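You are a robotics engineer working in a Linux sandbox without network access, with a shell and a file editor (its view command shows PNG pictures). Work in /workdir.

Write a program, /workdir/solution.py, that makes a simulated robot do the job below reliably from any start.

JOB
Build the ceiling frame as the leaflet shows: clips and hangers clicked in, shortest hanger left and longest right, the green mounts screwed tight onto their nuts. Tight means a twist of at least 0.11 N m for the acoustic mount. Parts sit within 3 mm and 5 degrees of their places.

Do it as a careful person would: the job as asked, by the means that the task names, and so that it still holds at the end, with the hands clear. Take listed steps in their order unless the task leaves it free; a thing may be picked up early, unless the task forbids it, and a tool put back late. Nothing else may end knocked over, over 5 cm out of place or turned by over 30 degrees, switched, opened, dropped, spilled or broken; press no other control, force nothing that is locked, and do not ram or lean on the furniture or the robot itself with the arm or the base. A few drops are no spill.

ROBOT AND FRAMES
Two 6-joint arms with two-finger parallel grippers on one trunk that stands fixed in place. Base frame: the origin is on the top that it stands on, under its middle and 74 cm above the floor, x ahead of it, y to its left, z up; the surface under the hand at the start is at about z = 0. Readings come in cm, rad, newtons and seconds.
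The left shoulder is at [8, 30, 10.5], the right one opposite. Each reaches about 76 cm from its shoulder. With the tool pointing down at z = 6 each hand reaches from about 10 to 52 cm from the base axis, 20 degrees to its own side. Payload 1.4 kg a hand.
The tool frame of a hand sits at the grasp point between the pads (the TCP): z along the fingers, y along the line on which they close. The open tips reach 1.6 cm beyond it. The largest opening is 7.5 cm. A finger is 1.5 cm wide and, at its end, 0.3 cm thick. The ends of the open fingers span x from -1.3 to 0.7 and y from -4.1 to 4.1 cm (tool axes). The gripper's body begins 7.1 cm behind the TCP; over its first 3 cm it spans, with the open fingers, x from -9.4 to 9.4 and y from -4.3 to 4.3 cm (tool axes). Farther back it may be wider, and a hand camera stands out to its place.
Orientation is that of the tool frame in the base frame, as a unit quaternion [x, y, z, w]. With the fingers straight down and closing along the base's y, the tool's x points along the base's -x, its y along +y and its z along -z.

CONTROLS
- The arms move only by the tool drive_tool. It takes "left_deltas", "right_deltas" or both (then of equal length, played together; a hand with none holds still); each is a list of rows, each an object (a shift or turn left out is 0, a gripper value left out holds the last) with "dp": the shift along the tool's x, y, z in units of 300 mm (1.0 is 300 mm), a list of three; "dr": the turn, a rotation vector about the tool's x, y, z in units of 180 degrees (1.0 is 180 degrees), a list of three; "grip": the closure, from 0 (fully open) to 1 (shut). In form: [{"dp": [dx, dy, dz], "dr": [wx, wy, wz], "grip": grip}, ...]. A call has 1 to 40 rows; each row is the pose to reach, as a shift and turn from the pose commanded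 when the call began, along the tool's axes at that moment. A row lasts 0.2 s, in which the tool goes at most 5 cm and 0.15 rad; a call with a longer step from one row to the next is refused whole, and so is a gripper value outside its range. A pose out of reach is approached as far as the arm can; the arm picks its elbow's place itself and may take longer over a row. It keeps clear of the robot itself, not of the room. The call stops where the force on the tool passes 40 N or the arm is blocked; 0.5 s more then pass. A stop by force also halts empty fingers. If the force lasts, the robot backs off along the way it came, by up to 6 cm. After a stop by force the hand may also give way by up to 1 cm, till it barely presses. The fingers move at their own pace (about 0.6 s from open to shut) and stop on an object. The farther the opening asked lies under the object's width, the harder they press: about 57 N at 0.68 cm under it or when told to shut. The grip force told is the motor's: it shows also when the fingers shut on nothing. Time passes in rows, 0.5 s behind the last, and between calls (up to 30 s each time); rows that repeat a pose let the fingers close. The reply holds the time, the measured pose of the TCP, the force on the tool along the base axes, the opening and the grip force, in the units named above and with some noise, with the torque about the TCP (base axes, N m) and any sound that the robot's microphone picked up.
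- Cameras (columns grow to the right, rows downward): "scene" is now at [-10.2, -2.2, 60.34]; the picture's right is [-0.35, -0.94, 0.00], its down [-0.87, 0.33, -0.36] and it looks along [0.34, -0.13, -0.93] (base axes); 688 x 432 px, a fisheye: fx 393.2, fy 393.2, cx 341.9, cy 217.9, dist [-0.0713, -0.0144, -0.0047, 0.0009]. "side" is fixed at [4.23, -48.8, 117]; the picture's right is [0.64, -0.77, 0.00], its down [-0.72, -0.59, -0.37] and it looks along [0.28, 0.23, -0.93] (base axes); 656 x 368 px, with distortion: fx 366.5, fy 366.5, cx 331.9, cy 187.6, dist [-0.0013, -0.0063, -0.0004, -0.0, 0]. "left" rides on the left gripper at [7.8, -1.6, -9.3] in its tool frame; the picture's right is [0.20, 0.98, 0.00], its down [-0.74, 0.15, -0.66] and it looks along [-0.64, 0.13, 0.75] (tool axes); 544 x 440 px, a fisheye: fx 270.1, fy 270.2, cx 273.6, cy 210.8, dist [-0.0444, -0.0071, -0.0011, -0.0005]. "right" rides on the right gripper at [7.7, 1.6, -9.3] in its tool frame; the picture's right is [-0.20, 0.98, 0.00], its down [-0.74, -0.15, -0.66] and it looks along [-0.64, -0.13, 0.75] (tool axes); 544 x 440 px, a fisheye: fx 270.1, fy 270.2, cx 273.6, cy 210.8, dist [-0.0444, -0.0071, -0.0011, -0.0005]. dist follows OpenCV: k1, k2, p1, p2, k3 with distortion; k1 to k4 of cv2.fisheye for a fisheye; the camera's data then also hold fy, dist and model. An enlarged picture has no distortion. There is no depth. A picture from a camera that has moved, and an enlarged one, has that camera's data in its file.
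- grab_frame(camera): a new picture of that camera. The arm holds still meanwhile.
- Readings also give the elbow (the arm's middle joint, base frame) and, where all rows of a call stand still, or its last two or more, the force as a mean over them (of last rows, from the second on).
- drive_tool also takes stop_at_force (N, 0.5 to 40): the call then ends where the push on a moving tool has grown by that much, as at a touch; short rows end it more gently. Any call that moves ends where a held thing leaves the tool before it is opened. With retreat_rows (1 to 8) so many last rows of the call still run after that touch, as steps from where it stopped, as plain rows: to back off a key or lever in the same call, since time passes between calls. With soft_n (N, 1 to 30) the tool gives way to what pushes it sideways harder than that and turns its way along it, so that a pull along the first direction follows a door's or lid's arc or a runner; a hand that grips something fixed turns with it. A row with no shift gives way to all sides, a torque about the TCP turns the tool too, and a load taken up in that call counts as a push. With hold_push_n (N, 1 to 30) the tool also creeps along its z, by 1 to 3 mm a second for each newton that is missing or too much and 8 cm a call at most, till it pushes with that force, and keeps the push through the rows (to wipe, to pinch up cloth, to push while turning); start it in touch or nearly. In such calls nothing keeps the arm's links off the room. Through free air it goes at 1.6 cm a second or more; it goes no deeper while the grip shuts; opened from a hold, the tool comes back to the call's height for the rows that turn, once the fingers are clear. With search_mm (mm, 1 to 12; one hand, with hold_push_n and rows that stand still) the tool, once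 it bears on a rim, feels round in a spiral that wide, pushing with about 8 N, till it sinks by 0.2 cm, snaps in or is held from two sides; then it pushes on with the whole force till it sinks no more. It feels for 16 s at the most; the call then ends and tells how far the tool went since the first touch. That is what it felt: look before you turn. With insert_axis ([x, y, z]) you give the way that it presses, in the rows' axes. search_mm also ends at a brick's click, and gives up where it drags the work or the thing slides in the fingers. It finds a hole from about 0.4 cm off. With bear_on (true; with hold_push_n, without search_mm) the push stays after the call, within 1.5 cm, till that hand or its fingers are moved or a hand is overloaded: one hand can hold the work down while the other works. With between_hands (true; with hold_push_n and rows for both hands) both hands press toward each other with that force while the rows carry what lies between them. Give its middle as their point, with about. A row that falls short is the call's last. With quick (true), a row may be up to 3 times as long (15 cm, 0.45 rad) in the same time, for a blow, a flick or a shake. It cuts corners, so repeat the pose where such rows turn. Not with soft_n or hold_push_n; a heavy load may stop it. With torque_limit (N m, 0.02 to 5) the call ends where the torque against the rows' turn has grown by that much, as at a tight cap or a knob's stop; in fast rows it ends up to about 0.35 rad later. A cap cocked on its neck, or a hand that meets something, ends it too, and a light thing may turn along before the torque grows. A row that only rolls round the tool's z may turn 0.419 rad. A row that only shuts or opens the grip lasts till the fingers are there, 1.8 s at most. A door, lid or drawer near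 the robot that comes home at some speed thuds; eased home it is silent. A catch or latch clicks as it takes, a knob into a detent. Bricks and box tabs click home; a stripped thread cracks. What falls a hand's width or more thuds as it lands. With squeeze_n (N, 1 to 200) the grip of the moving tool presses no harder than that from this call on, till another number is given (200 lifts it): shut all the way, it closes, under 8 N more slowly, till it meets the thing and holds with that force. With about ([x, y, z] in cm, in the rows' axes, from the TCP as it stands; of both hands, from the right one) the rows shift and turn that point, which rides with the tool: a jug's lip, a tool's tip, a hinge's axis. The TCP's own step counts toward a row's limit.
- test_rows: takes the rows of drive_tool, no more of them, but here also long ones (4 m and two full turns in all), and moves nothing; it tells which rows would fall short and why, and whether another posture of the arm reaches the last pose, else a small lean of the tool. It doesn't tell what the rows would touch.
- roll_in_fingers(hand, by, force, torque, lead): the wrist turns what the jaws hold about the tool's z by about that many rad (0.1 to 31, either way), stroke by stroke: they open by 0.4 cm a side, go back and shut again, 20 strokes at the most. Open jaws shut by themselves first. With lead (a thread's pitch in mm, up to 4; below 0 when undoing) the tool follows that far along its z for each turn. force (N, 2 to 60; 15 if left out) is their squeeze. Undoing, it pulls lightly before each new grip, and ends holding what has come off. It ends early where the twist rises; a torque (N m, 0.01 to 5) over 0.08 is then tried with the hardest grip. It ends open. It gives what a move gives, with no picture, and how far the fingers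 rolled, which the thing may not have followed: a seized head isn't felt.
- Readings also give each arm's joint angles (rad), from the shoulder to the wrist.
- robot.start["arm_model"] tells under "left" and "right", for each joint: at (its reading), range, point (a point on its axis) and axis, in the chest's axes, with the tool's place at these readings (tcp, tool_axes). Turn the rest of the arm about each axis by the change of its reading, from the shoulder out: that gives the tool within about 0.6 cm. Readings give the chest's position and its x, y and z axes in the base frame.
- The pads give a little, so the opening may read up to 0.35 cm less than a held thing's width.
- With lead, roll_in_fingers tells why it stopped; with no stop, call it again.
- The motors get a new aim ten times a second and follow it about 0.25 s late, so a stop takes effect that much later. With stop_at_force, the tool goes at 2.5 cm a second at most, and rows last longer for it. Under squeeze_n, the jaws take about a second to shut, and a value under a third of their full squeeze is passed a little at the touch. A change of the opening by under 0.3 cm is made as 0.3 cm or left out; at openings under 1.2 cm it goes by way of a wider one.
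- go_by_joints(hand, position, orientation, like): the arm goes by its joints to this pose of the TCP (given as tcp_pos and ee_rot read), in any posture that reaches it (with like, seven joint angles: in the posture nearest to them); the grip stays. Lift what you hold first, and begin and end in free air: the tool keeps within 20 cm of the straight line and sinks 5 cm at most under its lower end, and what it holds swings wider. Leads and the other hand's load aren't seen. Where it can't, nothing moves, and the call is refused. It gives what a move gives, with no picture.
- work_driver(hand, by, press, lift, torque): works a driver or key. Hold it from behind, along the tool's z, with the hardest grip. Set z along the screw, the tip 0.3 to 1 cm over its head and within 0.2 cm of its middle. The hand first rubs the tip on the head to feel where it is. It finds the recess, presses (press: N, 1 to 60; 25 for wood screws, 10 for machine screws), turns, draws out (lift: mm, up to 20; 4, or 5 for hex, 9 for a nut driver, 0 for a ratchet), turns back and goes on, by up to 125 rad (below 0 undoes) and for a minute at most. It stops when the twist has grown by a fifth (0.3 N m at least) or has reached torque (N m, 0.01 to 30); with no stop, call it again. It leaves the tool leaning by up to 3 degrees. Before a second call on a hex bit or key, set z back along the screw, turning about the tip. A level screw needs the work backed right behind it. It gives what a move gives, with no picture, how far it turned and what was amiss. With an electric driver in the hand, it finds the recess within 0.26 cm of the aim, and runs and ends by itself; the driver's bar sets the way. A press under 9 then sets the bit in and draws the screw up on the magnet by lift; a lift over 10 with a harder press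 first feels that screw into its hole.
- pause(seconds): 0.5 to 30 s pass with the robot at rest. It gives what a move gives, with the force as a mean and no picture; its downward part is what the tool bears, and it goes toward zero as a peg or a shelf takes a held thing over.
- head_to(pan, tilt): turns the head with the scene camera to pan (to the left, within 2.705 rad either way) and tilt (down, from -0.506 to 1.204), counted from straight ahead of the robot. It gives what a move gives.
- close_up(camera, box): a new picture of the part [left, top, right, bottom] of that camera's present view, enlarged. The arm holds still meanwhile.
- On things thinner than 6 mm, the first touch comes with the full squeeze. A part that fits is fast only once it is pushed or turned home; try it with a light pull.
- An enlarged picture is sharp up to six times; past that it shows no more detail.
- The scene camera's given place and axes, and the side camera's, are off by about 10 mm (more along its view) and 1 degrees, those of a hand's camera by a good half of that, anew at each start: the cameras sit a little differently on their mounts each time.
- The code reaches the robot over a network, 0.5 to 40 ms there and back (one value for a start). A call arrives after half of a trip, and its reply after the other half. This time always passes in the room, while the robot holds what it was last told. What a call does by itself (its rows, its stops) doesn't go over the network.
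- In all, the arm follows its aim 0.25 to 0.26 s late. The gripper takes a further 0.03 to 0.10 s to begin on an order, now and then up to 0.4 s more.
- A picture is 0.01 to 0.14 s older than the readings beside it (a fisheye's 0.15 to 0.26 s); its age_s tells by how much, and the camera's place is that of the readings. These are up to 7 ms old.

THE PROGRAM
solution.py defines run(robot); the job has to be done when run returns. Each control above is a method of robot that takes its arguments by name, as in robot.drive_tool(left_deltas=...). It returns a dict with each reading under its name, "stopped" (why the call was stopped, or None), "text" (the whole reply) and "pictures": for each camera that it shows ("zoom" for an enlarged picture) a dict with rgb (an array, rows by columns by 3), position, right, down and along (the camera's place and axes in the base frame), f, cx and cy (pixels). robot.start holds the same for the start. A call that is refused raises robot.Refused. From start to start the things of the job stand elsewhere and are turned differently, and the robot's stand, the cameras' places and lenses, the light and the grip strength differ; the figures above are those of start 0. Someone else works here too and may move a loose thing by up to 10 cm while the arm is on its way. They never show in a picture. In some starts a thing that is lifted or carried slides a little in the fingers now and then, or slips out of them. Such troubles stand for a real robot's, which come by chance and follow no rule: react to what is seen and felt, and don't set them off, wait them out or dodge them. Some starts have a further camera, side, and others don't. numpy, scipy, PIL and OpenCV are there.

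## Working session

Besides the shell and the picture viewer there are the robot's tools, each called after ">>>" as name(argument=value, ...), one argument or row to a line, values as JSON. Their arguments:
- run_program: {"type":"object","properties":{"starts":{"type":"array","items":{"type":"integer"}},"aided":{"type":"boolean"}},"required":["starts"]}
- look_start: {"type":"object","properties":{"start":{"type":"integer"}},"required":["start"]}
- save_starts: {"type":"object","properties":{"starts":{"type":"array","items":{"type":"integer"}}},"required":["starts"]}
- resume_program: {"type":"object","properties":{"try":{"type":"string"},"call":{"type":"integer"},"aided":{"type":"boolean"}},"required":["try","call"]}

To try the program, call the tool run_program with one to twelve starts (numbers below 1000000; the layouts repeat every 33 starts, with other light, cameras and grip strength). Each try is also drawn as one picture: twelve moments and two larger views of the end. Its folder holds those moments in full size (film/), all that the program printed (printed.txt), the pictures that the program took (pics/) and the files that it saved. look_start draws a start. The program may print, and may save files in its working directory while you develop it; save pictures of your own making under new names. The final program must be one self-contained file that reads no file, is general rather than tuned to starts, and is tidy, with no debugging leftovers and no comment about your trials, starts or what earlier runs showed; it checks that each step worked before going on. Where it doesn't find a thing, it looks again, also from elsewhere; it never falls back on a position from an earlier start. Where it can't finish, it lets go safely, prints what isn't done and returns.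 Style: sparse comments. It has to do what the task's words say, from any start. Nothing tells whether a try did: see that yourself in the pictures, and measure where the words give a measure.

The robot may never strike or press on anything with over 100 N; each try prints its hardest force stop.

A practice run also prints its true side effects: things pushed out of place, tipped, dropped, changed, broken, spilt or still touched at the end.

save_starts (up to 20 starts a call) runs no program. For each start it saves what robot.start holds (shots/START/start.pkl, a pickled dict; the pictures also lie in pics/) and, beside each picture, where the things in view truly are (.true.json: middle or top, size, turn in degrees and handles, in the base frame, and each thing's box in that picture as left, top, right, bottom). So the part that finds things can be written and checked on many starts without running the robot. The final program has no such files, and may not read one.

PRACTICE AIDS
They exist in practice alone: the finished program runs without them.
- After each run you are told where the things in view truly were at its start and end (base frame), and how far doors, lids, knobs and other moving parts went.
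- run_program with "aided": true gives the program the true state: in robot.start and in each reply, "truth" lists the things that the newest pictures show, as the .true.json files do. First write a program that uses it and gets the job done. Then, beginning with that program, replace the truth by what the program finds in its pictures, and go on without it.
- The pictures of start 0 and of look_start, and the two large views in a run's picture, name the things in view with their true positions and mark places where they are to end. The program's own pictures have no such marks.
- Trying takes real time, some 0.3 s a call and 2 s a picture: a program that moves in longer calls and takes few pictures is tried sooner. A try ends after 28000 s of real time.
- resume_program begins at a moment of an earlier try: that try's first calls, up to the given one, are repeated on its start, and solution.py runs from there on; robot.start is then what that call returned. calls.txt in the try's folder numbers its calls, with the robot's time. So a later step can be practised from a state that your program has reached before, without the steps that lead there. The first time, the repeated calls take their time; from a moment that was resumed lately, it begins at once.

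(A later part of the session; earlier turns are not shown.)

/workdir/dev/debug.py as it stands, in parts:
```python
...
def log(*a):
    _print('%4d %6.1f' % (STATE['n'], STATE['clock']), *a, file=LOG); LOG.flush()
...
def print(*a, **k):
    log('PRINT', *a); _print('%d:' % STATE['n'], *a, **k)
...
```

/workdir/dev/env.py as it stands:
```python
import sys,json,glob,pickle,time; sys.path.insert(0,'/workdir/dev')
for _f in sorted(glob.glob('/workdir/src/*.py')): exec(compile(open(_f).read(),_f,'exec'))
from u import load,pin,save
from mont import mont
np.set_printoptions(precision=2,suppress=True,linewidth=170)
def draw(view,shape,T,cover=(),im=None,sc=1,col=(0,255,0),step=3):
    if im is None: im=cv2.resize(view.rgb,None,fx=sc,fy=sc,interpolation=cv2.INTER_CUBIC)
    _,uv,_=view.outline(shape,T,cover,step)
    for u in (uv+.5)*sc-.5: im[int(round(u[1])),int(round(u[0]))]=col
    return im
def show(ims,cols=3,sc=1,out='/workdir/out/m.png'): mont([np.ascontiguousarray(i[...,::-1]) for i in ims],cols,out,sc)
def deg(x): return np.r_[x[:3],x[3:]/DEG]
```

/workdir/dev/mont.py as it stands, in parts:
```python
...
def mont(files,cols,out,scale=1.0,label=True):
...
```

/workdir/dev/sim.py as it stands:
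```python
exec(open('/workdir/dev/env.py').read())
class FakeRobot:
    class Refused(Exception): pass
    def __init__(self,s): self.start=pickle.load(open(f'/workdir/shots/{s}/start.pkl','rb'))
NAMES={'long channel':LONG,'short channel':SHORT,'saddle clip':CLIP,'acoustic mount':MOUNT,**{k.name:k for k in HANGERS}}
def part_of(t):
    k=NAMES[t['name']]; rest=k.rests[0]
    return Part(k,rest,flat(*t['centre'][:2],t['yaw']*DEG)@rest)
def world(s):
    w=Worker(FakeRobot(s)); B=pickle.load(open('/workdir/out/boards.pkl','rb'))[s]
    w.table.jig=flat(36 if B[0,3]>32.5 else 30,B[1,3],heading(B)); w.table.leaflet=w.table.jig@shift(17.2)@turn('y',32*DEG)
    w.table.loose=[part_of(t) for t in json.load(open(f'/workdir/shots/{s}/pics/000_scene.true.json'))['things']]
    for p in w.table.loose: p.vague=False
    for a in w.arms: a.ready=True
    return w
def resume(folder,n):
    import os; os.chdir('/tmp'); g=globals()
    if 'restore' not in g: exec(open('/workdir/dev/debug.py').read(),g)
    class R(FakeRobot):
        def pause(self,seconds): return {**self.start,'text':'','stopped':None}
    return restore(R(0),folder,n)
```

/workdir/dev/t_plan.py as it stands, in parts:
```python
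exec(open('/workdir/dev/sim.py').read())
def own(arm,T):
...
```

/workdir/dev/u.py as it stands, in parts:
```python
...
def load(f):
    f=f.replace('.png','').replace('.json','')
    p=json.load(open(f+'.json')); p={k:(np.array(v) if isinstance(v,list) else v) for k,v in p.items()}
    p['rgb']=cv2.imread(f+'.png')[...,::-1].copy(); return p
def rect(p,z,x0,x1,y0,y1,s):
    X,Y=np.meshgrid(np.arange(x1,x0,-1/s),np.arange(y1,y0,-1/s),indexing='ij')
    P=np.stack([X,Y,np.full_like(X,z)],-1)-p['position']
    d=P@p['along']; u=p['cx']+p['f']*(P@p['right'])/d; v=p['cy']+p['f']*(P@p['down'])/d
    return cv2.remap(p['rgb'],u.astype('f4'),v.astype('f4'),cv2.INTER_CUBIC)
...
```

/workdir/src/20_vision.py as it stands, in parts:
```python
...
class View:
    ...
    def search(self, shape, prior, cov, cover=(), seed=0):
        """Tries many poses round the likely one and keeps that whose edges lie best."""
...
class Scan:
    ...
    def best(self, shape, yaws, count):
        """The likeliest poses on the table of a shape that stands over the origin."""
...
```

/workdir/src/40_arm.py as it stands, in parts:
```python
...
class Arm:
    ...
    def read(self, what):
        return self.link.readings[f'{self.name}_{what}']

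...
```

>>> run_program(
  starts=[34,38,41,59],
)

```text
start 34: the program ran to its end; ended at 1903 s after 1164 calls; force stops 0; side effects: none; picture: runs/034_start34/film.png
truly, at the start (base frame, cm): long channel middle [34.2, -10.5, 0.9], turned 1.0 degrees; long channel middle [41.4, -18.5, 0.9], turned -1.0 degrees; short channel middle [33.6, 36.3, 0.9], turned -170.0 degrees; short channel middle [33.0, 44.5, 0.9], turned 0.0 degrees; short channel middle [34.4, 52.5, 0.9], turned 1.0 degrees; saddle clip middle [18.7, -22.0, 1.6], turned -61.0 degrees; saddle clip middle [20.5, -32.0, 1.6], turned 116.0 degrees; saddle clip middle [36.3, -28.9, 1.6], turned -138.0 degrees; saddle clip middle [38.1, -40.7, 1.6], turned 128.0 degrees; saddle clip middle [47.3, -30.7, 1.6], turned -58.0 degrees; saddle clip middle [55.9, -36.6, 1.6], turned -77.0 degrees; short hanger middle [25.0, 62.0, 1.3], turned -46.0 degrees; medium hanger middle [43.0, 65.0, 1.3], turned 128.0 degrees; long hanger middle [13.9, 63.4, 1.0], turned 32.0 degrees; acoustic mount middle [49.8, 34.4, 1.5], turned -90.0 degrees; acoustic mount middle [54.6, 46.3, 1.5], turned -110.0 degrees
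truly, at the end (base frame, cm): long channel middle [43.2, 13.0, 2.1], turned -90.0 degrees; long channel middle [28.9, 13.0, 2.1], turned 90.0 degrees; short channel middle [36.1, 23.5, 3.9], turned 180.0 degrees; short channel middle [36.0, 13.0, 3.9], turned 0.0 degrees; short channel middle [36.0, 2.5, 3.9], turned 0.0 degrees; saddle clip middle [43.2, 23.5, 3.5], turned -91.0 degrees; saddle clip middle [28.9, 23.5, 3.5], turned -91.0 degrees; saddle clip middle [28.9, 2.5, 3.5], turned -89.0 degrees; saddle clip middle [28.9, 13.0, 3.5], turned -90.0 degrees; saddle clip middle [43.2, 2.5, 3.5], turned -90.0 degrees; saddle clip middle [43.2, 13.0, 3.5], turned 89.0 degrees; short hanger middle [36.1, 23.5, 7.0], turned -180.0 degrees; medium hanger middle [36.0, 13.0, 8.0], turned 180.0 degrees; long hanger middle [36.0, 2.5, 9.0], turned 180.0 degrees; acoustic mount middle [36.1, 23.5, 11.0], turned -74.0 degrees; acoustic mount middle [36.0, 13.0, 13.0], turned -128.0 degrees
957: Setback: the mount does not go in
1164: The ceiling frame is built.
real 3225 s, cpu 214 s

start 38: the program ran to its end; ended at 2103 s after 1306 calls; force stops 0; side effects: none; picture: runs/034_start38/film.png
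truly, at the start (base frame, cm): long channel middle [33.5, 0.8, 0.9], turned -176.0 degrees; long channel middle [36.5, -8.5, 0.9], turned 1.0 degrees; short channel middle [23.3, 44.8, 0.9], turned 6.0 degrees; short channel middle [20.1, 54.9, 0.9], turned -3.0 degrees; short channel middle [33.0, 62.5, 0.9], turned -1.0 degrees; saddle clip middle [13.4, -4.8, 1.6], turned -55.0 degrees; saddle clip middle [28.4, -32.3, 1.6], turned -46.0 degrees; saddle clip middle [31.4, -20.9, 1.6], turned -72.0 degrees; saddle clip middle [37.3, -33.9, 1.6], turned 174.0 degrees; saddle clip middle [49.5, -19.2, 1.6], turned 165.0 degrees; saddle clip middle [51.9, -28.7, 1.6], turned 179.0 degrees; short hanger middle [41.1, 75.4, 1.3], turned 67.0 degrees; medium hanger middle [52.0, 72.7, 1.3], turned 24.0 degrees; long hanger middle [23.0, 74.5, 1.0], turned 82.0 degrees; acoustic mount middle [41.3, 48.1, 1.5], turned 75.0 degrees; acoustic mount middle [61.7, 49.4, 1.5], turned 104.0 degrees
truly, at the end (base frame, cm): long channel middle [43.2, 23.0, 2.1], turned -90.0 degrees; long channel middle [28.8, 23.0, 2.1], turned 90.0 degrees; short channel middle [36.0, 33.5, 3.9], turned 0.0 degrees; short channel middle [36.0, 23.0, 3.9], turned 0.0 degrees; short channel middle [36.0, 12.5, 3.9], turned 0.0 degrees; saddle clip middle [28.8, 33.5, 3.5], turned -90.0 degrees; saddle clip middle [28.8, 23.0, 3.5], turned -90.0 degrees; saddle clip middle [43.2, 33.5, 3.5], turned 89.0 degrees; saddle clip middle [28.8, 12.5, 3.5], turned -90.0 degrees; saddle clip middle [43.2, 23.0, 3.5], turned -90.0 degrees; saddle clip middle [43.2, 12.5, 3.5], turned -90.0 degrees; short hanger middle [36.0, 33.5, 7.0], turned 0.0 degrees; medium hanger middle [36.0, 23.0, 8.0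], turned 0.0 degrees; long hanger middle [36.0, 12.5, 9.0], turned -1.0 degrees; acoustic mount middle [36.0, 33.5, 11.0], turned 87.0 degrees; acoustic mount middle [36.0, 23.0, 13.0], turned 100.0 degrees
195: Setback: the long channel does not go in
1306: The ceiling frame is built.
real 3328 s, cpu 258 s

start 41: the program ran to its end; ended at 1352 s after 1070 calls; force stops 0; side effects: none; picture: runs/034_start41/film.png
truly, at the start (base frame, cm): long channel middle [33.1, -0.8, 0.9], turned -2.0 degrees; long channel middle [25.0, -8.6, 0.9], turned 178.0 degrees; short channel middle [29.9, 46.7, 0.9], turned 3.0 degrees; short channel middle [33.0, 54.5, 0.9], turned 0.0 degrees; short channel middle [35.6, 62.3, 0.9], turned 0.0 degrees; saddle clip middle [3.7, -12.0, 1.6], turned 140.0 degrees; saddle clip middle [23.5, -21.1, 1.6], turned 131.0 degrees; saddle clip middle [34.6, -22.7, 1.6], turned -13.0 degrees; saddle clip middle [23.2, -32.6, 1.6], turned 111.0 degrees; saddle clip middle [46.2, -11.0, 1.6], turned -27.0 degrees; saddle clip middle [45.6, -27.9, 1.6], turned -44.0 degrees; short hanger middle [34.3, 78.4, 1.3], turned -147.0 degrees; medium hanger middle [50.5, 69.6, 1.3], turned -11.0 degrees; long hanger middle [15.3, 75.2, 1.0], turned -23.0 degrees; acoustic mount middle [46.9, 46.3, 1.5], turned -7.0 degrees; acoustic mount middle [62.5, 50.8, 1.5], turned 33.0 degrees
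truly, at the end (base frame, cm): long channel middle [28.8, 23.0, 2.1], turned -90.0 degrees; long channel middle [43.1, 23.0, 2.1], turned 90.0 degrees; short channel middle [36.0, 33.5, 3.9], turned 0.0 degrees; short channel middle [36.0, 23.0, 3.9], turned 0.0 degrees; short channel middle [36.0, 12.5, 3.9], turned 0.0 degrees; saddle clip middle [3.7, -12.0, 1.6], turned 140.0 degrees; saddle clip middle [28.8, 23.0, 3.5], turned -91.0 degrees; saddle clip middle [28.8, 12.5, 3.5], turned 89.0 degrees; saddle clip middle [28.8, 33.5, 3.5], turned -91.0 degrees; saddle clip middle [43.1, 23.0, 3.5], turned 90.0 degrees; saddle clip middle [43.1, 33.5, 3.5], turned 89.0 degrees; short hanger middle [34.3, 78.4, 1.3], turned -147.0 degrees; medium hanger middle [50.5, 69.6, 1.3], turned -11.0 degrees; long hanger middle [15.3, 75.2, 1.0], turned -23.0 degrees; acoustic mount middle [46.9, 46.3, 1.5], turned -7.0 degrees; acoustic mount middle [62.5, 50.8, 1.5], turned 33.0 degrees
265: Setback: the short channel is gone
837: Setback: the clip is gone
844: Setback: the clip is gone
1070: Not done: clip, short hanger, medium hanger, long hanger, mount, mount, mount
real 2223 s, cpu 226 s

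start 59: the program ran to its end; ended at 2013 s after 1269 calls; force stops 0; side effects: none; picture: runs/034_start59/film.png
truly, at the start (base frame, cm): long channel middle [34.5, -30.8, 0.9], turned 5.0 degrees; long channel middle [36.7, -39.6, 0.9], turned 2.0 degrees; short channel middle [25.1, 17.1, 0.9], turned 3.0 degrees; short channel middle [33.0, 25.3, 0.9], turned -2.0 degrees; short channel middle [24.3, 33.2, 0.9], turned 177.0 degrees; saddle clip middle [13.2, -45.3, 1.6], turned -5.0 degrees; saddle clip middle [9.7, -54.6, 1.6], turned -104.0 degrees; saddle clip middle [32.5, -47.5, 1.6], turned -90.0 degrees; saddle clip middle [21.5, -49.2, 1.6], turned 1.0 degrees; saddle clip middle [38.3, -47.7, 1.6], turned 92.0 degrees; saddle clip middle [31.3, -56.9, 1.6], turned 126.0 degrees; short hanger middle [21.1, 48.5, 1.3], turned 151.0 degrees; medium hanger middle [46.9, 44.3, 1.3], turned -176.0 degrees; long hanger middle [14.0, 41.1, 1.0], turned 179.0 degrees; acoustic mount middle [43.3, 15.9, 1.5], turned 82.0 degrees; acoustic mount middle [59.1, 21.7, 1.5], turned -119.0 degrees
truly, at the end (base frame, cm): long channel middle [28.8, -7.0, 2.1], turned 90.0 degrees; long channel middle [43.2, -7.0, 2.1], turned 90.0 degrees; short channel middle [36.0, -7.0, 3.9], turned 0.0 degrees; short channel middle [36.0, 3.5, 3.9], turned 0.0 degrees; short channel middle [36.0, -17.5, 3.9], turned 0.0 degrees; saddle clip middle [43.2, -17.5, 3.5], turned 90.0 degrees; saddle clip middle [43.2, 3.5, 3.5], turned -90.0 degrees; saddle clip middle [28.8, -7.0, 3.5], turned -90.0 degrees; saddle clip middle [28.8, -17.5, 3.5], turned 89.0 degrees; saddle clip middle [28.8, 3.5, 3.5], turned 90.0 degrees; saddle clip middle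 [43.2, -7.0, 3.5], turned 89.0 degrees; short hanger middle [36.0, 3.5, 7.0], turned 179.0 degrees; medium hanger middle [36.0, -7.0, 8.0], turned 180.0 degrees; long hanger middle [36.0, -17.5, 9.0], turned 0.0 degrees; acoustic mount middle [36.0, 3.5, 11.0], turned 80.0 degrees; acoustic mount middle [36.0, -7.0, 13.0], turned -128.0 degrees
672: Setback: the left hand has met something
737: Setback: the fingers do not get to the long hanger
743: Setback: the fingers do not get to the long hanger
749: Setback: the fingers do not get to the long hanger
756: Setback: the fingers do not get to the long hanger
1269: The ceiling frame is built.
real 3215 s, cpu 224 s
```

```bash
cd /workdir; python3 - <<'E'
import json
for s in (8,26):
    T=json.load(open(f'shots/{s}/pics/000_scene.true.json'))['things']
    print(s,[(t['name'][:1]+t['name'].split()[-1][:2],*t['centre'][:2]) for t in T])
E
grep -n "HOP\|PRINT\|KNOWN" runs/034_start41/log.txt | cut -c1-250 | awk 'NR<2 || (NR>5 && NR<16) || NR>36'; grep -h "MOUNT\|TURNED\|SEARCHED" runs/034_start*/log.txt | cut -c1-90
```

```text
8 [('lch', 33.1, -0.8), ('lch', 25.0, -8.6), ('sch', 29.9, 46.7), ('sch', 33.0, 54.5), ('sch', 35.6, 62.3), ('scl', 3.7, -12.0), ('scl', 23.5, -21.1), ('scl', 34.6, -22.7), ('scl', 23.2, -32.6), ('scl', 46.2, -11.0), ('scl', 45.6, -27.9), ('sha', 34.3, 78.4), ('mha', 50.5, 69.6), ('lha', 15.3, 75.2), ('amo', 46.9, 46.3), ('amo', 62.5, 50.8)]
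26 [('lch', 34.5, -30.8), ('lch', 36.7, -39.6), ('sch', 25.1, 17.1), ('sch', 33.0, 25.3), ('sch', 24.3, 33.2), ('scl', 13.2, -45.3), ('scl', 9.7, -54.6), ('scl', 32.5, -47.5), ('scl', 21.5, -49.2), ('scl', 38.3, -47.7), ('scl', 31.3, -56.9), ('sha', 21.1, 48.5), ('mha', 46.9, 44.3), ('lha', 14.0, 41.1), ('amo', 43.3, 15.9), ('amo', 59.1, 21.7)]
233: 182  264.3 KNOWN mmo(46,48) mmo(52,54) mmo(61,53) lch(32,1) mha(50,72) lha(14,78) lch(24,-7) ccl(46,-9) ccl(23,-20) ccl(34,-21) ccl(45,-26) ccl(22,-31) sch(34,65) sch(32,56) sch(29,48) sha(21,88) missing ['clip']
311: 238  339.8 HOP short channel left [28.8 48.4  0.9] lean 0 to [34.1 35.5  5.3] lean 0 w 4.7 PLACE cost 2.8
324: 248  353.0 HOP short channel left [28.9 48.7  0.9] lean 0 to [34.1 35.5  5.3] lean 0 w 4.7 PLACE cost 2.7
346: 263  371.8 HOP short channel left [31.9 56.5  0.9] lean 0 to [34.2 25.   5.3] lean 0 w 4.7 PLACE cost 2.8
352: 265  373.9 PRINT Setback: the short channel is gone
413: 356  494.6 KNOWN mmo(46,48) mmo(52,54) mmo(61,53) mha(50,72) lha(14,78) ccl(46,-9) ccl(23,-20) ccl(34,-21) ccl(45,-26) ccl(22,-31) sch(34,65) sha(21,88) sch(23,55) missing ['clip']
414: 357  496.0 HOP short channel left [23.2 55.5  0.9] lean 0 to [34.2 25.   5.3] lean 0 w 4.7 PLACE cost 2.8
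427: 367  510.6 HOP short channel left [23.2 55.6  0.9] lean 0 to [34.2 25.   5.3] lean 0 w 4.7 PLACE cost 2.7
457: 388  536.3 HOP short channel left [34.4 64.7  0.9] lean 8 to [34.  14.5  5.4] lean 8 w 4.7 PLACE cost 2.9
470: 397  548.3 HOP short channel left [34.6 64.3  0.9] lean 8 to [34.  14.5  5.4] lean 8 w 4.7 PLACE cost 2.7
500: 418  574.7 HOP clip right [ 34.3 -21.    1.5] lean 12 to [27.7 14.4  5.1] lean 12 w 5.4 PLACE cost 3.3
955: 841 1103.9 KNOWN mmo(46,48) mmo(52,54) mmo(61,53) mha(50,72) lha(14,78) sha(21,88) ccl(40,88) missing []
956: 842 1105.5 HOP clip left [40.5 87.9  1.5] lean 52 to [18.3 64.7  3.1] lean 52 w 5.4 rough spot cost 12.0
962: 844 1109.6 PRINT Setback: the clip is gone
1046: 963 1231.0 KNOWN mmo(46,48) mmo(52,54) mmo(61,53) mha(50,72) lha(14,78) sha(21,88) missing ['clip']
1119:1069 1348.9 KNOWN mmo(46,48) mmo(52,54) mmo(61,53) mha(50,72) lha(14,78) sha(21,88) missing ['clip']
1121:1070 1352.3 PRINT Not done: clip, short hanger, medium hanger, long hanger, mount, mount, mount
 811 1082.6 SEARCHED [-0.08  0.07  0.11]
 816 1089.8 MOUNT left 0.59 [-0.08 -0.07  0.05] eye [-11.86  -7.42   8.13]
 844 1141.3 SEARCHED [ 0.07 -0.06  0.04]
 849 1148.7 MOUNT left 0.65 [-0.01 -0.06  0.11] eye [-6.22 -7.52 15.52]
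 878 1200.5 SEARCHED [-0.08  0.01  0.5 ]
 883 1209.0 MOUNT left 0.65 [0.18 0.01 0.46] eye [ 4.56 -7.22 16.52]
 930 1362.5 TURNED 1447 True
 956 1413.8 SEARCHED [-0.14 -0.36  1.29]
 970 1447.2 SEARCHED [-0.05  0.03  0.14]
 975 1453.3 MOUNT left 0.66 [-0.04 -0.02  0.05] eye [-11.48  -7.47   9.6 ]
1009 1495.0 MOUNT left 0.65 [-0.04 -0.03  0.57] eye [-6.25 -7.31 15.71]
1065 1675.3 TURNED 1464 True
1101 1718.8 MOUNT left 0.63 [-0.15 -0.05  0.43] eye [-11.68  -7.52   9.52]
1161 1896.6 TURNED 1458 True
 988 1387.3 MOUNT left 0.60 [-0.06 -0.12  0.08] eye [-8.55 -9.28  8.88]
1022 1429.1 MOUNT left 0.68 [ 0.01 -0.04  0.07] eye [-3.83 -7.88 14.92]
1053 1469.6 MOUNT left 0.57 [ 0.06 -0.02  0.4 ] eye [ 5.63 -5.53 15.98]
1100 1624.0 TURNED 1447 True
1128 1672.6 SEARCHED [-0.4  -0.04  0.54]
1133 1678.4 MOUNT left 0.61 [-0.08 -0.1   0.46] eye [-9.1  -9.33  9.08]
1184 1840.7 TURNED 1445 True
1247 1925.1 MOUNT left 0.68 [-0.01 -0.01  0.52] eye [-3.87 -7.99 14.85]
1303 2098.2 TURNED 1470 True
 861 1168.4 SEARCHED [-0.04 -0.02  0.02]
 866 1175.5 MOUNT right 0.59 [ 0.05 -0.09  0.07] eye [ -0.37 -11.37  12.19]
 900 1217.5 MOUNT right 0.62 [ 0.06 -0.09  0.09] eye [  3.61 -10.52  11.92]
 941 1268.7 MOUNT left 0.63 [-0.07 -0.11  0.49] eye [-8.61 -7.61 11.59]
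 996 1451.2 TURNED 1463 True
1063 1541.3 MOUNT right 0.55 [ 0.   -0.1   0.08] eye [  0.33 -11.1   11.76]
1098 1584.9 MOUNT right 0.61 [ 0.04 -0.11  0.46] eye [  3.73 -10.75  12.14]
1150 1750.2 TURNED 1445 True
1214 1838.4 MOUNT right 0.57 [ 0.   -0.09  0.43] eye [ -0.09 -11.18  11.87]
1266 2004.8 TURNED 1445 True
```

```bash
cd /workdir && python3 - <<'E'
import json,pickle,numpy as np
B=pickle.load(open('out/boards.pkl','rb'))
P=[]
for s in range(33):
    T=json.load(open(f'shots/{s}/pics/000_scene.true.json'))['things']
    for t in T: P.append((s,t['name'],*t['centre'][:2],t['centre'][1]-B[s][1,3]))
for key,name in ((lambda p:p[2],'minx'),(lambda p:-p[2],'maxx'),(lambda p:-abs(p[4]),'far y')):
    print(name,[(p[0],p[1][:8],p[2],p[3],round(float(p[4]))) for p in sorted(P,key=key)[:7]])
E
grep -n "fit .*short hanger" runs/034_start41/log.txt | cut -c1-120 | head -20; grep -n "fit .* clip" runs/034_start41/log.txt | awk '$2>800' | cut -c1-120 | tail -22; cat dev/fits.py
```

```text
minx [(8, 'saddle c', 3.7, -12.0, -35), (29, 'long han', 3.7, 54.9, 45), (19, 'saddle c', 3.9, -56.1, -29), (11, 'saddle c', 4.9, -48.1, -47), (24, 'long han', 7.2, 69.1, 44), (9, 'saddle c', 7.9, -57.1, -41), (25, 'short ch', 8.9, 11.0, 18)]
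maxx [(28, 'acoustic', 67.1, 40.6, 28), (13, 'acoustic', 64.5, -0.5, 27), (17, 'acoustic', 64.0, 47.9, 36), (24, 'acoustic', 62.8, 48.7, 24), (8, 'acoustic', 62.5, 50.8, 28), (5, 'acoustic', 61.7, 49.4, 25), (4, 'acoustic', 61.2, 13.1, 30)]
far y [(15, 'long cha', 39.1, -75.8, -59), (9, 'long han', 15.1, 42.2, 59), (5, 'saddle c', 37.3, -33.9, -58), (2, 'saddle c', 22.9, -58.5, -58), (21, 'saddle c', 30.0, -83.3, -58), (12, 'saddle c', 23.7, -33.7, -57), (14, 'medium h', 33.6, 48.9, 57)]
17:  14   10.8  fit scene pic 14 short hanger s 0.42 n 94 p 3 sur 2.0 [-0.1   0.37  0.28  3.31  0.22  0.21]
21:  17   17.9  fit scene pic 17 short hanger s 0.38 n 242 p 9 sur 1.8 [-0.01  0.01  0.16  0.6   1.16 -0.32]
35:  23   25.9  fit scene pic 23 short hanger s 0.14 n 83 p -2 sur 1.7 [ 0.02  0.04 -0.07  2.87  0.18  0.35]
42:  27   30.8  fit scene pic 27 short hanger s 0.21 n 222 p 1 sur 2.9 [ 0.02  0.25  0.09  5.11  0.55 -0.09]
54:  31   30.8  fit scene pic 31 short hanger s 0.15 n 194 p -2 sur 0.7 [ 0.05 -0.02 -0.11 -0.83 -0.26  0.03]
60:  33   30.8  fit scene pic 33 short hanger s 0.19 n 223 p 0 sur 1.0 [ 0.    0.02 -0.02  0.33 -0.21 -0.53]
85:  54   59.8  fit scene pic 54 short hanger s 0.16 n 204 p -3 sur 2.7 [ 0.17  0.04 -0.39  3.57  0.54  0.65]
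89:  57   65.4  fit scene pic 57 short hanger s 0.18 n 154 p -2 sur 3.5 [-0.18 -1.04  0.02  0.89  0.12 -0.03]
110:  73   95.8  fit left pic 73 short hanger s 0.41 n 321 p 0 sur 1.0 [-0.05  0.28 -0.29  0.6   0.77 -0.11]
114:  75   99.3  fit left pic 75 short hanger s 0.44 n 339 p 5 sur 1.3 [ 0.27  0.44  0.29  0.43 -0.11  0.28]
156: 110  160.5  fit left pic 110 short hanger s 0.43 n 93 p 4 sur 1.4 [ 0.32  0.28  0.26 -0.58 -0.24 -0.24]
164: 114  160.5  fit left pic 114 short hanger s 0.11 n 129 p 0 sur 0.9 [ 0.01 -0.25  0.1   0.05  0.27 -0.91]
168: 115  160.5  fit left pic 115 short hanger s 0.20 n 153 p 1 sur 2.4 [ 0.56 -0.63  0.57 -1.22 -0.76  0.55]
176: 123  177.0  fit left pic 123 short hanger s 0.00 n 0 p 0 sur 0.0 [0. 0. 0. 0. 0. 0.]
184: 128  177.0  fit left pic 128 short hanger s 0.00 n 0 p 0 sur 0.0 [0. 0. 0. 0. 0. 0.]
186: 129  177.0  fit left pic 129 short hanger s 0.36 n 91 p 6 sur 3.2 [-0.01  1.2   0.27  0.63 -0.79 -0.76]
1075:1012 1270.4  fit left pic 1012 clip s 0.25 n 156 p 1 sur 3.8 [ 0.81 -1.02  0.48 -0.47  0.49 -0.85]
1076:1013 1270.4  fit left pic 1013 clip s 0.23 n 173 p -4 sur 1.5 [-0.08  0.39 -0.18  0.15 -0.02 -2.13]
1083:1025 1288.7  fit left pic 1025 clip s 0.10 n 305 p -46 sur 1.6 [ 0.4  -0.11  0.13  0.71 -0.03  0.2 ]
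1084:1026 1288.7  fit left pic 1026 clip s 0.22 n 252 p -7 sur 1.2 [ 0.33  0.07  0.12 -0.21 -0.03  0.25]
1085:1027 1288.7  fit left pic 1027 clip s 0.23 n 250 p -5 sur 2.2 [-0.11  0.03 -0.   -0.23 -1.85 -0.31]
1086:1028 1288.7  fit left pic 1028 clip s 0.18 n 257 p -18 sur 3.6 [-0.87  0.81  0.44  0.44  0.14 -1.1 ]
1089:1032 1298.2  fit right pic 1032 clip s 0.11 n 261 p -37 sur 3.5 [ 1.2  -0.76  0.02  0.16  0.18  0.7 ]
1090:1033 1298.2  fit right pic 1033 clip s 0.17 n 327 p -26 sur 2.7 [ 0.26 -0.37  0.15 -0.39 -0.17 -5.33]
1091:1034 1298.2  fit right pic 1034 clip s 0.14 n 386 p -43 sur 2.1 [-0.38  0.24 -0.29 -0.04 -0.63 -1.55]
1092:1035 1298.2  fit right pic 1035 clip s 0.17 n 401 p -32 sur 1.7 [-0.28 -0.03  0.21  0.17  1.54  1.07]
1093:1036 1298.2  fit right pic 1036 clip s 0.11 n 366 p -52 sur 0.9 [-0.04 -0.26  0.18 -0.24  0.26  1.29]
1094:1037 1298.2  fit right pic 1037 clip s 0.19 n 93 p -6 sur 2.8 [-0.7  -0.16  0.12  0.43  0.89 -4.5 ]
1095:1038 1298.2  fit right pic 1038 clip s 0.28 n 68 p 2 sur 0.6 [-0.18  0.05 -0.05  0.03  0.24  0.8 ]
1097:1041 1302.7  fit right pic 1041 clip s 0.23 n 341 p -7 sur 1.1 [ 0.02 -0.33 -0.19  0.11 -0.15 -0.49]
1098:1042 1302.7  fit right pic 1042 clip s 0.10 n 247 p -38 sur 0.7 [-0.08  0.11 -0.14 -0.21  0.02  0.16]
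1099:1043 1302.7  fit right pic 1043 clip s 0.21 n 371 p -16 sur 1.3 [-0.14 -0.36  0.13 -0.72  0.19 -0.1 ]
1100:1044 1302.7  fit right pic 1044 clip s 0.22 n 376 p -11 sur 3.3 [-0.73 -0.68  0.4  -0.52  0.43  4.92]
1101:1045 1302.7  fit right pic 1045 clip s 0.22 n 315 p -11 sur 1.2 [-0.27  0.05 -0.26  0.41 -0.27  1.14]
1106:1052 1320.1  fit right pic 1052 clip s 0.16 n 162 p -15 sur 0.9 [-0.04 -0.23  0.04  0.09  0.2  -1.25]
1107:1053 1320.1  fit right pic 1053 clip s 0.04 n 13 p -3 sur 2.1 [ 0.75 -0.    0.6  -0.04 -0.82  0.52]
1109:1056 1322.4  fit right pic 1056 clip s 0.21 n 135 p -6 sur 0.3 [-0.06 -0.08 -0.04 -0.07  0.04  0.17]
1110:1057 1322.4  fit right pic 1057 clip s 0.10 n 170 p -26 sur 2.0 [-0.17 -0.18  0.29 -0.26  0.35  3.71]
exec(open('/workdir/dev/env.py').read())
d=sys.argv[1]; F=pickle.load(open(d+'/fits.pkl','rb')); sc=float(sys.argv[2]); ims=[]
def picfile(n):
    import os
    if os.path.exists(d+'/p%d.jpg'%n): return d+'/p%d.jpg'%n
    calls=[int(l.split()[0]) for l in open(d+'/calls.txt') if 'close_up' in l]
    return sorted(glob.glob(d+'/pics/*zoom.png'))[calls.index(n)]
for a in sys.argv[3:]:
    n=int(a.split(':')[0]); im=cv2.imread(picfile(n))[...,::-1].copy(); im=np.clip((im/255.)**.75*255,0,255).astype('u1'); best={}
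    for f in F:
        if f[0]==n and (':' not in a or a.split(':')[1] in f[1]) and f[2]>=best.get(f[1],(0,0,-1))[2]: best[f[1]]=f
    im=cv2.resize(im,None,fx=sc,fy=sc,interpolation=cv2.INTER_AREA if sc<1 else cv2.INTER_CUBIC)
    for i,f in enumerate(best.values()):
        col=[(0,255,0),(255,0,255),(0,255,255),(255,0,0)][i%4]; u=((f[3].astype(float)+.5)*sc).astype(int); im[u[:,1].clip(0,len(im)-1),u[:,0].clip(0,len(im)-1)]=col
        cv2.putText(im,'%s %.2f'%(f[1],f[2]),(3,30+14*i),0,.45,col,1)
    cv2.putText(im,str(n),(3,14),0,.45,(255,255,0),1); ims.append(im)
show(ims,min(len(ims),max(1,1650//ims[0].shape[1])))
```

View /workdir/shots/8/pics/000_side.png

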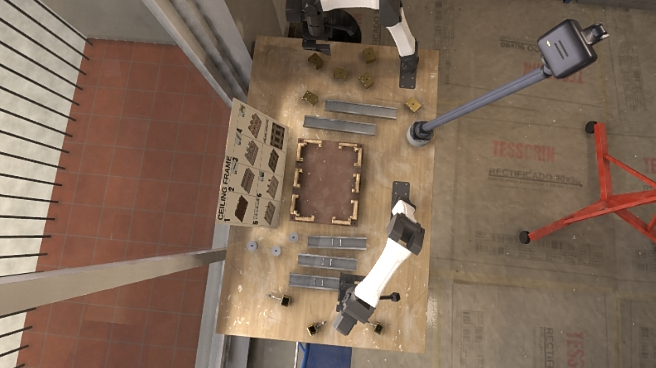

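```bash
cd /workdir && grep -n "fit .* clip" runs/034_start41/log.txt | awk '$2>640 && $2<845' | awk '{split($0,a," s "); if (a[2]+0>0.38) print}' | cut -c1-120 | tail -8; python3 dev/fits.py runs/034_start41 0.8 "14:short h" "75:short h" "110:short h" "129:short h"
```

```text
814: 663  913.9  fit left pic 663 clip s 0.67 n 362 p 154 sur 0.7 [-0.18  0.06 -0.   -0.38  0.37  0.29]
818: 667  919.1  fit left pic 667 clip s 0.67 n 349 p 146 sur 0.8 [-0.03  0.07  0.12 -0.08 -0.02  0.3 ]
822: 670  923.6  fit left pic 670 clip s 0.74 n 291 p 142 sur 0.3 [ 0.02  0.01  0.01  0.29 -0.31 -0.22]
828: 675  928.3  fit left pic 675 clip s 0.73 n 314 p 151 sur 0.2 [-0.02  0.    0.    0.05  0.25  0.14]
851: 709  968.9  fit scene pic 709 clip s 0.39 n 304 p 42 sur 2.7 [-0.06 -0.04 -0.28 -0.07 -0.07  0.14]
930: 821 1081.9  fit scene pic 821 clip s 0.40 n 305 p 45 sur 2.5 [-0.06 -0.06 -0.25  0.04  0.02  0.49]
940: 834 1092.7  fit left pic 834 clip s 0.52 n 64 p 17 sur 1.1 [-0.35 -0.08  0.03 -0.09  0.49 -1.08]
953: 841 1103.9  fit left pic 841 clip s 0.42 n 298 p 52 sur 1.5 [-0.21 -0.31 -0.23  0.06  0.19  0.04]
```

View /workdir/out/m.png

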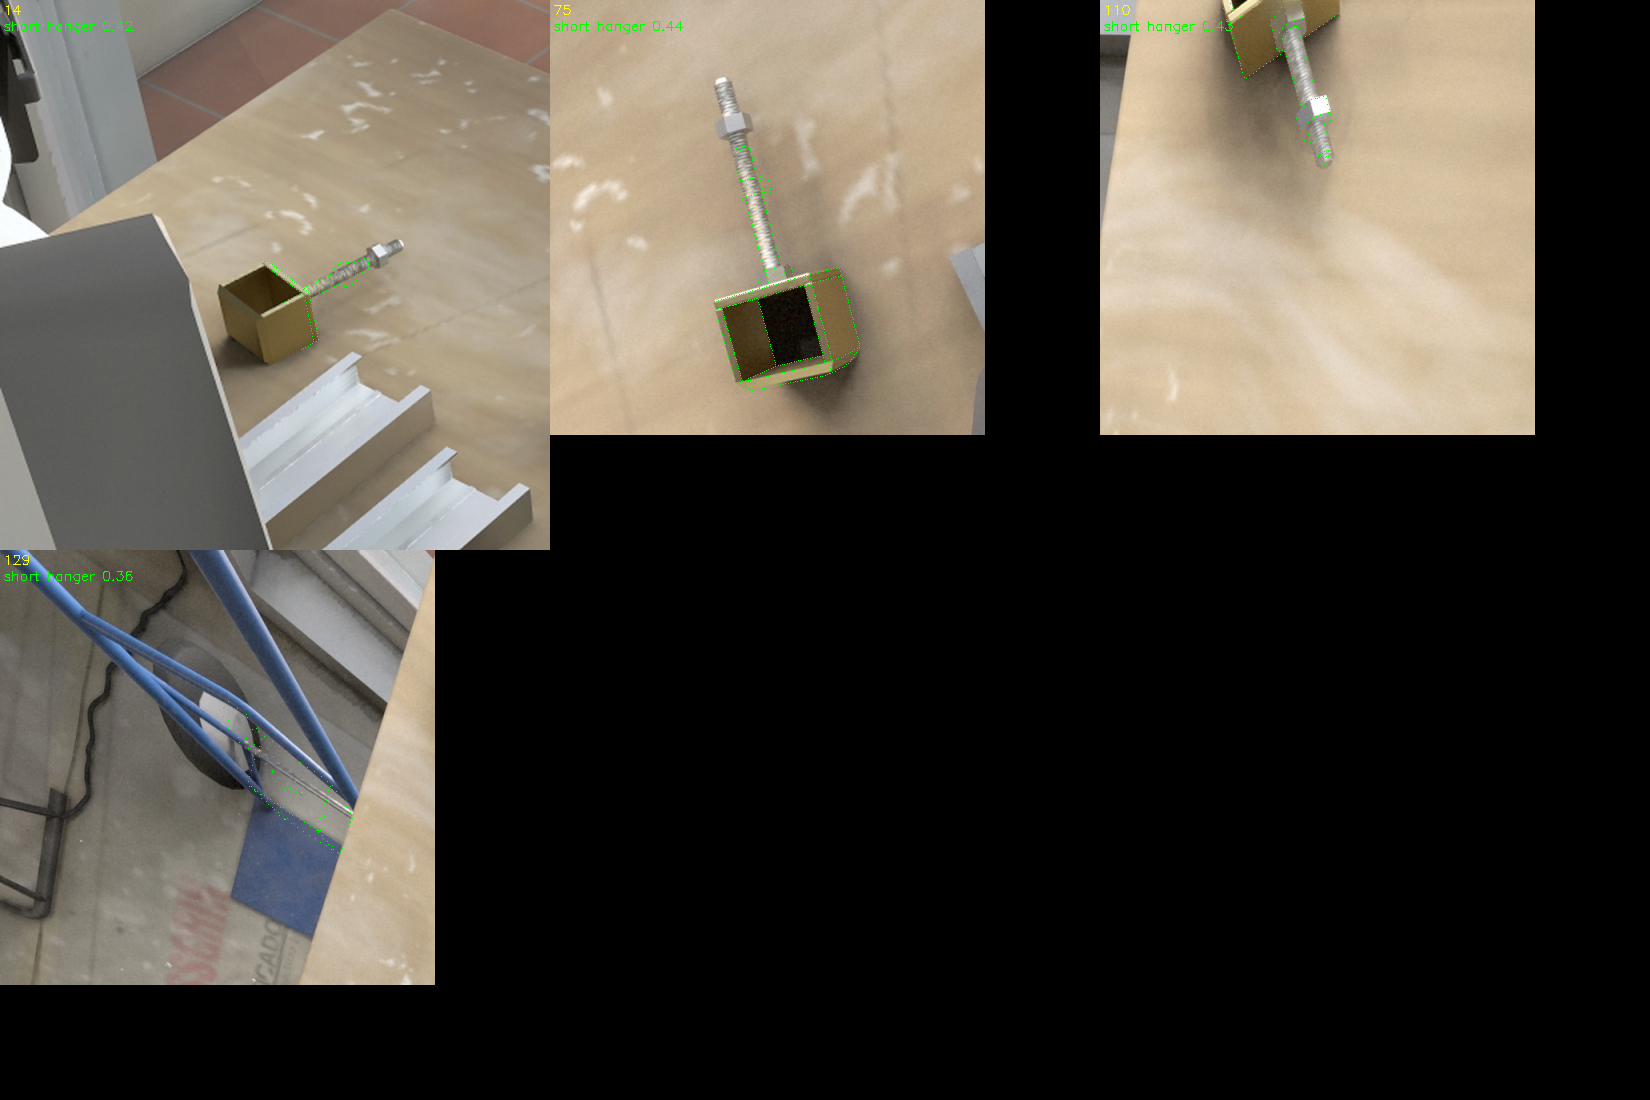

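```bash
cd /workdir && cat dev/u.py | head -40; cat > /tmp/ext.py <<'E'
exec(open('/workdir/dev/sim.py').read())
import os
ims=[]
for s in range(33):
    f=f'/workdir/shots/{s}/pics/000_side.png'
    if not os.path.exists(f): continue
    c=json.load(open(f[:-3]+'json')); im=cv2.imread(f); B=world(s).table.jig
    R=np.array([c['right'],c['down'],c['along']]); 
    xs,ys=np.meshgrid(np.arange(90,-20,-.5),np.arange(85,-85,-.5),indexing='ij')
    P=np.stack([xs,ys+B[1,3],0*xs],-1); Q=(P-c['position'])@R.T
    u=Q[...,0]/Q[...,2]*c['f']+c['cx']; v=Q[...,1]/Q[...,2]*c['f']+c['cy']
    o=cv2.remap(im,u.astype('f4'),v.astype('f4'),cv2.INTER_LINEAR)
    for y in (58,-58,68,-68): o[::3,int((85-y)*2)]=(0,0,255)
    for x in (0,74): o[int((90-x)*2),::3]=(0,0,255)
    cv2.putText(o,str(s),(3,14),0,.5,(0,255,255),1); ims.append(o)
print(len(ims)); mont(ims[:16],4,'/workdir/out/m.png',1)
E
python3 /tmp/ext.py
```

```text
import json,cv2,numpy as np,glob,pickle
from scipy.spatial.transform import Rotation as Rot
def load(f):
    f=f.replace('.png','').replace('.json','')
    p=json.load(open(f+'.json')); p={k:(np.array(v) if isinstance(v,list) else v) for k,v in p.items()}
    p['rgb']=cv2.imread(f+'.png')[...,::-1].copy(); return p
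def rect(p,z,x0,x1,y0,y1,s):
    X,Y=np.meshgrid(np.arange(x1,x0,-1/s),np.arange(y1,y0,-1/s),indexing='ij')
    P=np.stack([X,Y,np.full_like(X,z)],-1)-p['position']
    d=P@p['along']; u=p['cx']+p['f']*(P@p['right'])/d; v=p['cy']+p['f']*(P@p['down'])/d
    return cv2.remap(p['rgb'],u.astype('f4'),v.astype('f4'),cv2.INTER_CUBIC)
def save(f,im): cv2.imwrite(f,np.ascontiguousarray(im[...,::-1]))
def grid(im,step=50,off=(0,0),sc=1):
    im=im.copy()
    for x in range(0,int(im.shape[1]/sc)+off[0]+1,step):
        xx=int((x-off[0])*sc)
        if xx>=0: cv2.line(im,(xx,0),(xx,8),(255,255,0),1); cv2.putText(im,str(x),(xx+2,20),0,.4,(255,255,0),1)
    for y in range(0,int(im.shape[0]/sc)+off[1]+1,step):
        yy=int((y-off[1])*sc)
        if yy>=0: cv2.line(im,(0,yy),(8,yy),(255,255,0),1); cv2.putText(im,str(y),(10,yy+4),0,.4,(255,255,0),1)
    return im
def pin(p,f=None,size=None):
    h,w=p['rgb'].shape[:2]; K=np.array([[p['f'],0,p['cx']],[0,p['fy'],p['cy']],[0,0,1]]); f=f or p['f']; size=size or (w+200,h+200)
    K2=np.array([[f,0,size[0]/2],[0,f,size[1]/2],[0,0,1]])
    m1,m2=cv2.fisheye.initUndistortRectifyMap(K,np.array(p['dist']),np.eye(3),K2,size,cv2.CV_32FC1)
    return {**p,'rgb':cv2.remap(p['rgb'],m1,m2,cv2.INTER_CUBIC,borderMode=cv2.BORDER_REPLICATE),'f':f,'cx':K2[0,2],'cy':K2[1,2]}
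33
```

View /workdir/out/m.png

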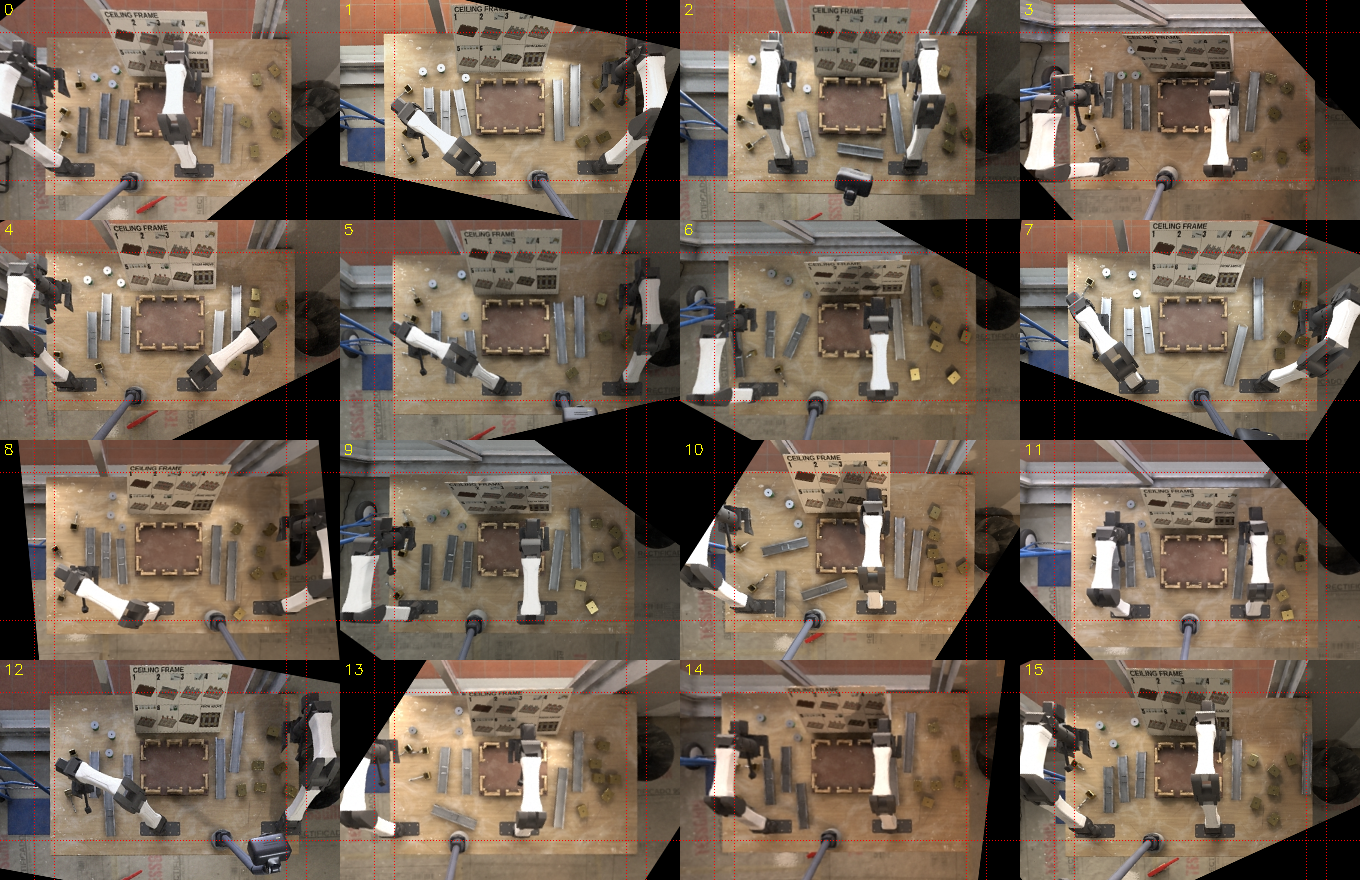

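```bash
cd /workdir && python3 - <<'E'
import re,glob,numpy as np,collections
for f in sorted(glob.glob('runs/034*/log.txt'))+sorted(glob.glob('runs/029*/log.txt')):
    L=open(f).read().split('\n'); mode=None; best=collections.defaultdict(dict)
    for l in L:
        m=re.search(r'> (\w+)',l)
        if m: mode=m.group(1)
        if 'squeeze_n' in l and mode=='pick': mode='held'
        if mode=='fit' and 'SEATED' in l: mode='insp'
        m=re.search(r'fit (left|right|scene) pic (\d+) (.*?) s ([\d.]+) n (\d+) p (-?\d+)',l)
        if m and m.group(3) not in('frame','leaflet') and not m.group(3).startswith('other'):
            k=(mode,m.group(3).split()[-1]); n=int(m.group(2)); best[k][n]=max(best[k].get(n,0),float(m.group(4)))
    print(f[5:-8],' | '.join('%s %s %s'%(k[0][:4],k[1][:2],np.percentile(list(v.values()),[0,20,50]).round(2)) for k,v in sorted(best.items()) if k[0] in('confirm','pick','held')).replace('0.','.'))
E
```

```text
034_start34 conf ch [.65 .66 .74] | conf cl [.53 .56 .63] | conf ha [.39 .41 .43] | conf mo [.61 .62 .64] | held ch [.52 .57 .59] | held cl [.55 .58 .63] | held ha [.43 .45 .5 ] | held mo [.49 .5  .56] | pick ch [.58 .6  .68] | pick cl [.52 .6  .62] | pick ha [.43 .46 .48] | pick mo [.51 .53 .56]
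034_start38 conf ch [.54 .61 .65] | conf cl [.52 .53 .55] | conf ha [.3  .37 .39] | conf mo [.47 .52 .6 ] | held ch [.38 .48 .5 ] | held cl [.57 .57 .59] | held ha [.41 .45 .48] | held mo [.44 .47 .49] | pick ch [.48 .48 .54] | pick cl [.47 .56 .59] | pick ha [.37 .43 .46] | pick mo [.44 .47 .52]
034_start41 conf ch [.58 .61 .61] | conf cl [.57 .6  .61] | conf ha [.52 .52 .53] | conf mo [.56 .61 .68] | held ch [.46 .52 .54] | held cl [.55 .59 .62] | pick ch [.25 .54 .58] | pick cl [.17 .59 .61]
034_start59 conf ch [.57 .6  .61] | conf cl [.5  .52 .56] | conf ha [.56 .56 .56] | conf mo [.58 .59 .6 ] | held ch [.5  .51 .52] | held cl [.5  .51 .63] | held ha [.49 .52 .63] | held mo [.5  .51 .54] | pick ch [.56 .6  .66] | pick cl [.59 .59 .62] | pick ha [.46 .52 .55] | pick mo [.45 .52 .56]
029_start0 conf ch [.52 .57 .73] | conf cl [.55 .56 .57] | conf ha [.39 .4  .42] | conf mo [.58 .6  .62] | held ch [.55 .56 .57] | held cl [.48 .55 .62] | held ha [.44 .46 .51] | held mo [.45 .45 .45] | pick ch [.6  .62 .66] | pick cl [.46 .51 .55] | pick ha [.36 .41 .46] | pick mo [.51 .52 .53]
029_start21 conf ch [.58 .64 .78] | conf cl [.54 .57 .62] | conf ha [.39 .45 .48] | conf mo [.55 .56 .57] | held ch [.51 .52 .55] | held cl [.59 .63 .65] | held ha [.47 .49 .5 ] | held mo [.41 .43 .46] | pick ch [.08 .64 .72] | pick cl [.13 .58 .64] | pick ha [.34 .43 .48] | pick mo [.48 .48 .5 ]
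029_start3 conf ch [.27 .62 .72] | conf cl [.55 .56 .56] | conf ha [.38 .41 .46] | conf mo [.52 .56 .62] | held ch [.47 .53 .56] | held cl [.65 .68 .7 ] | held ha [.44 .46 .48] | pick ch [.53 .63 .65] | pick cl [.6  .65 .66] | pick ha [.41 .42 .44]
```

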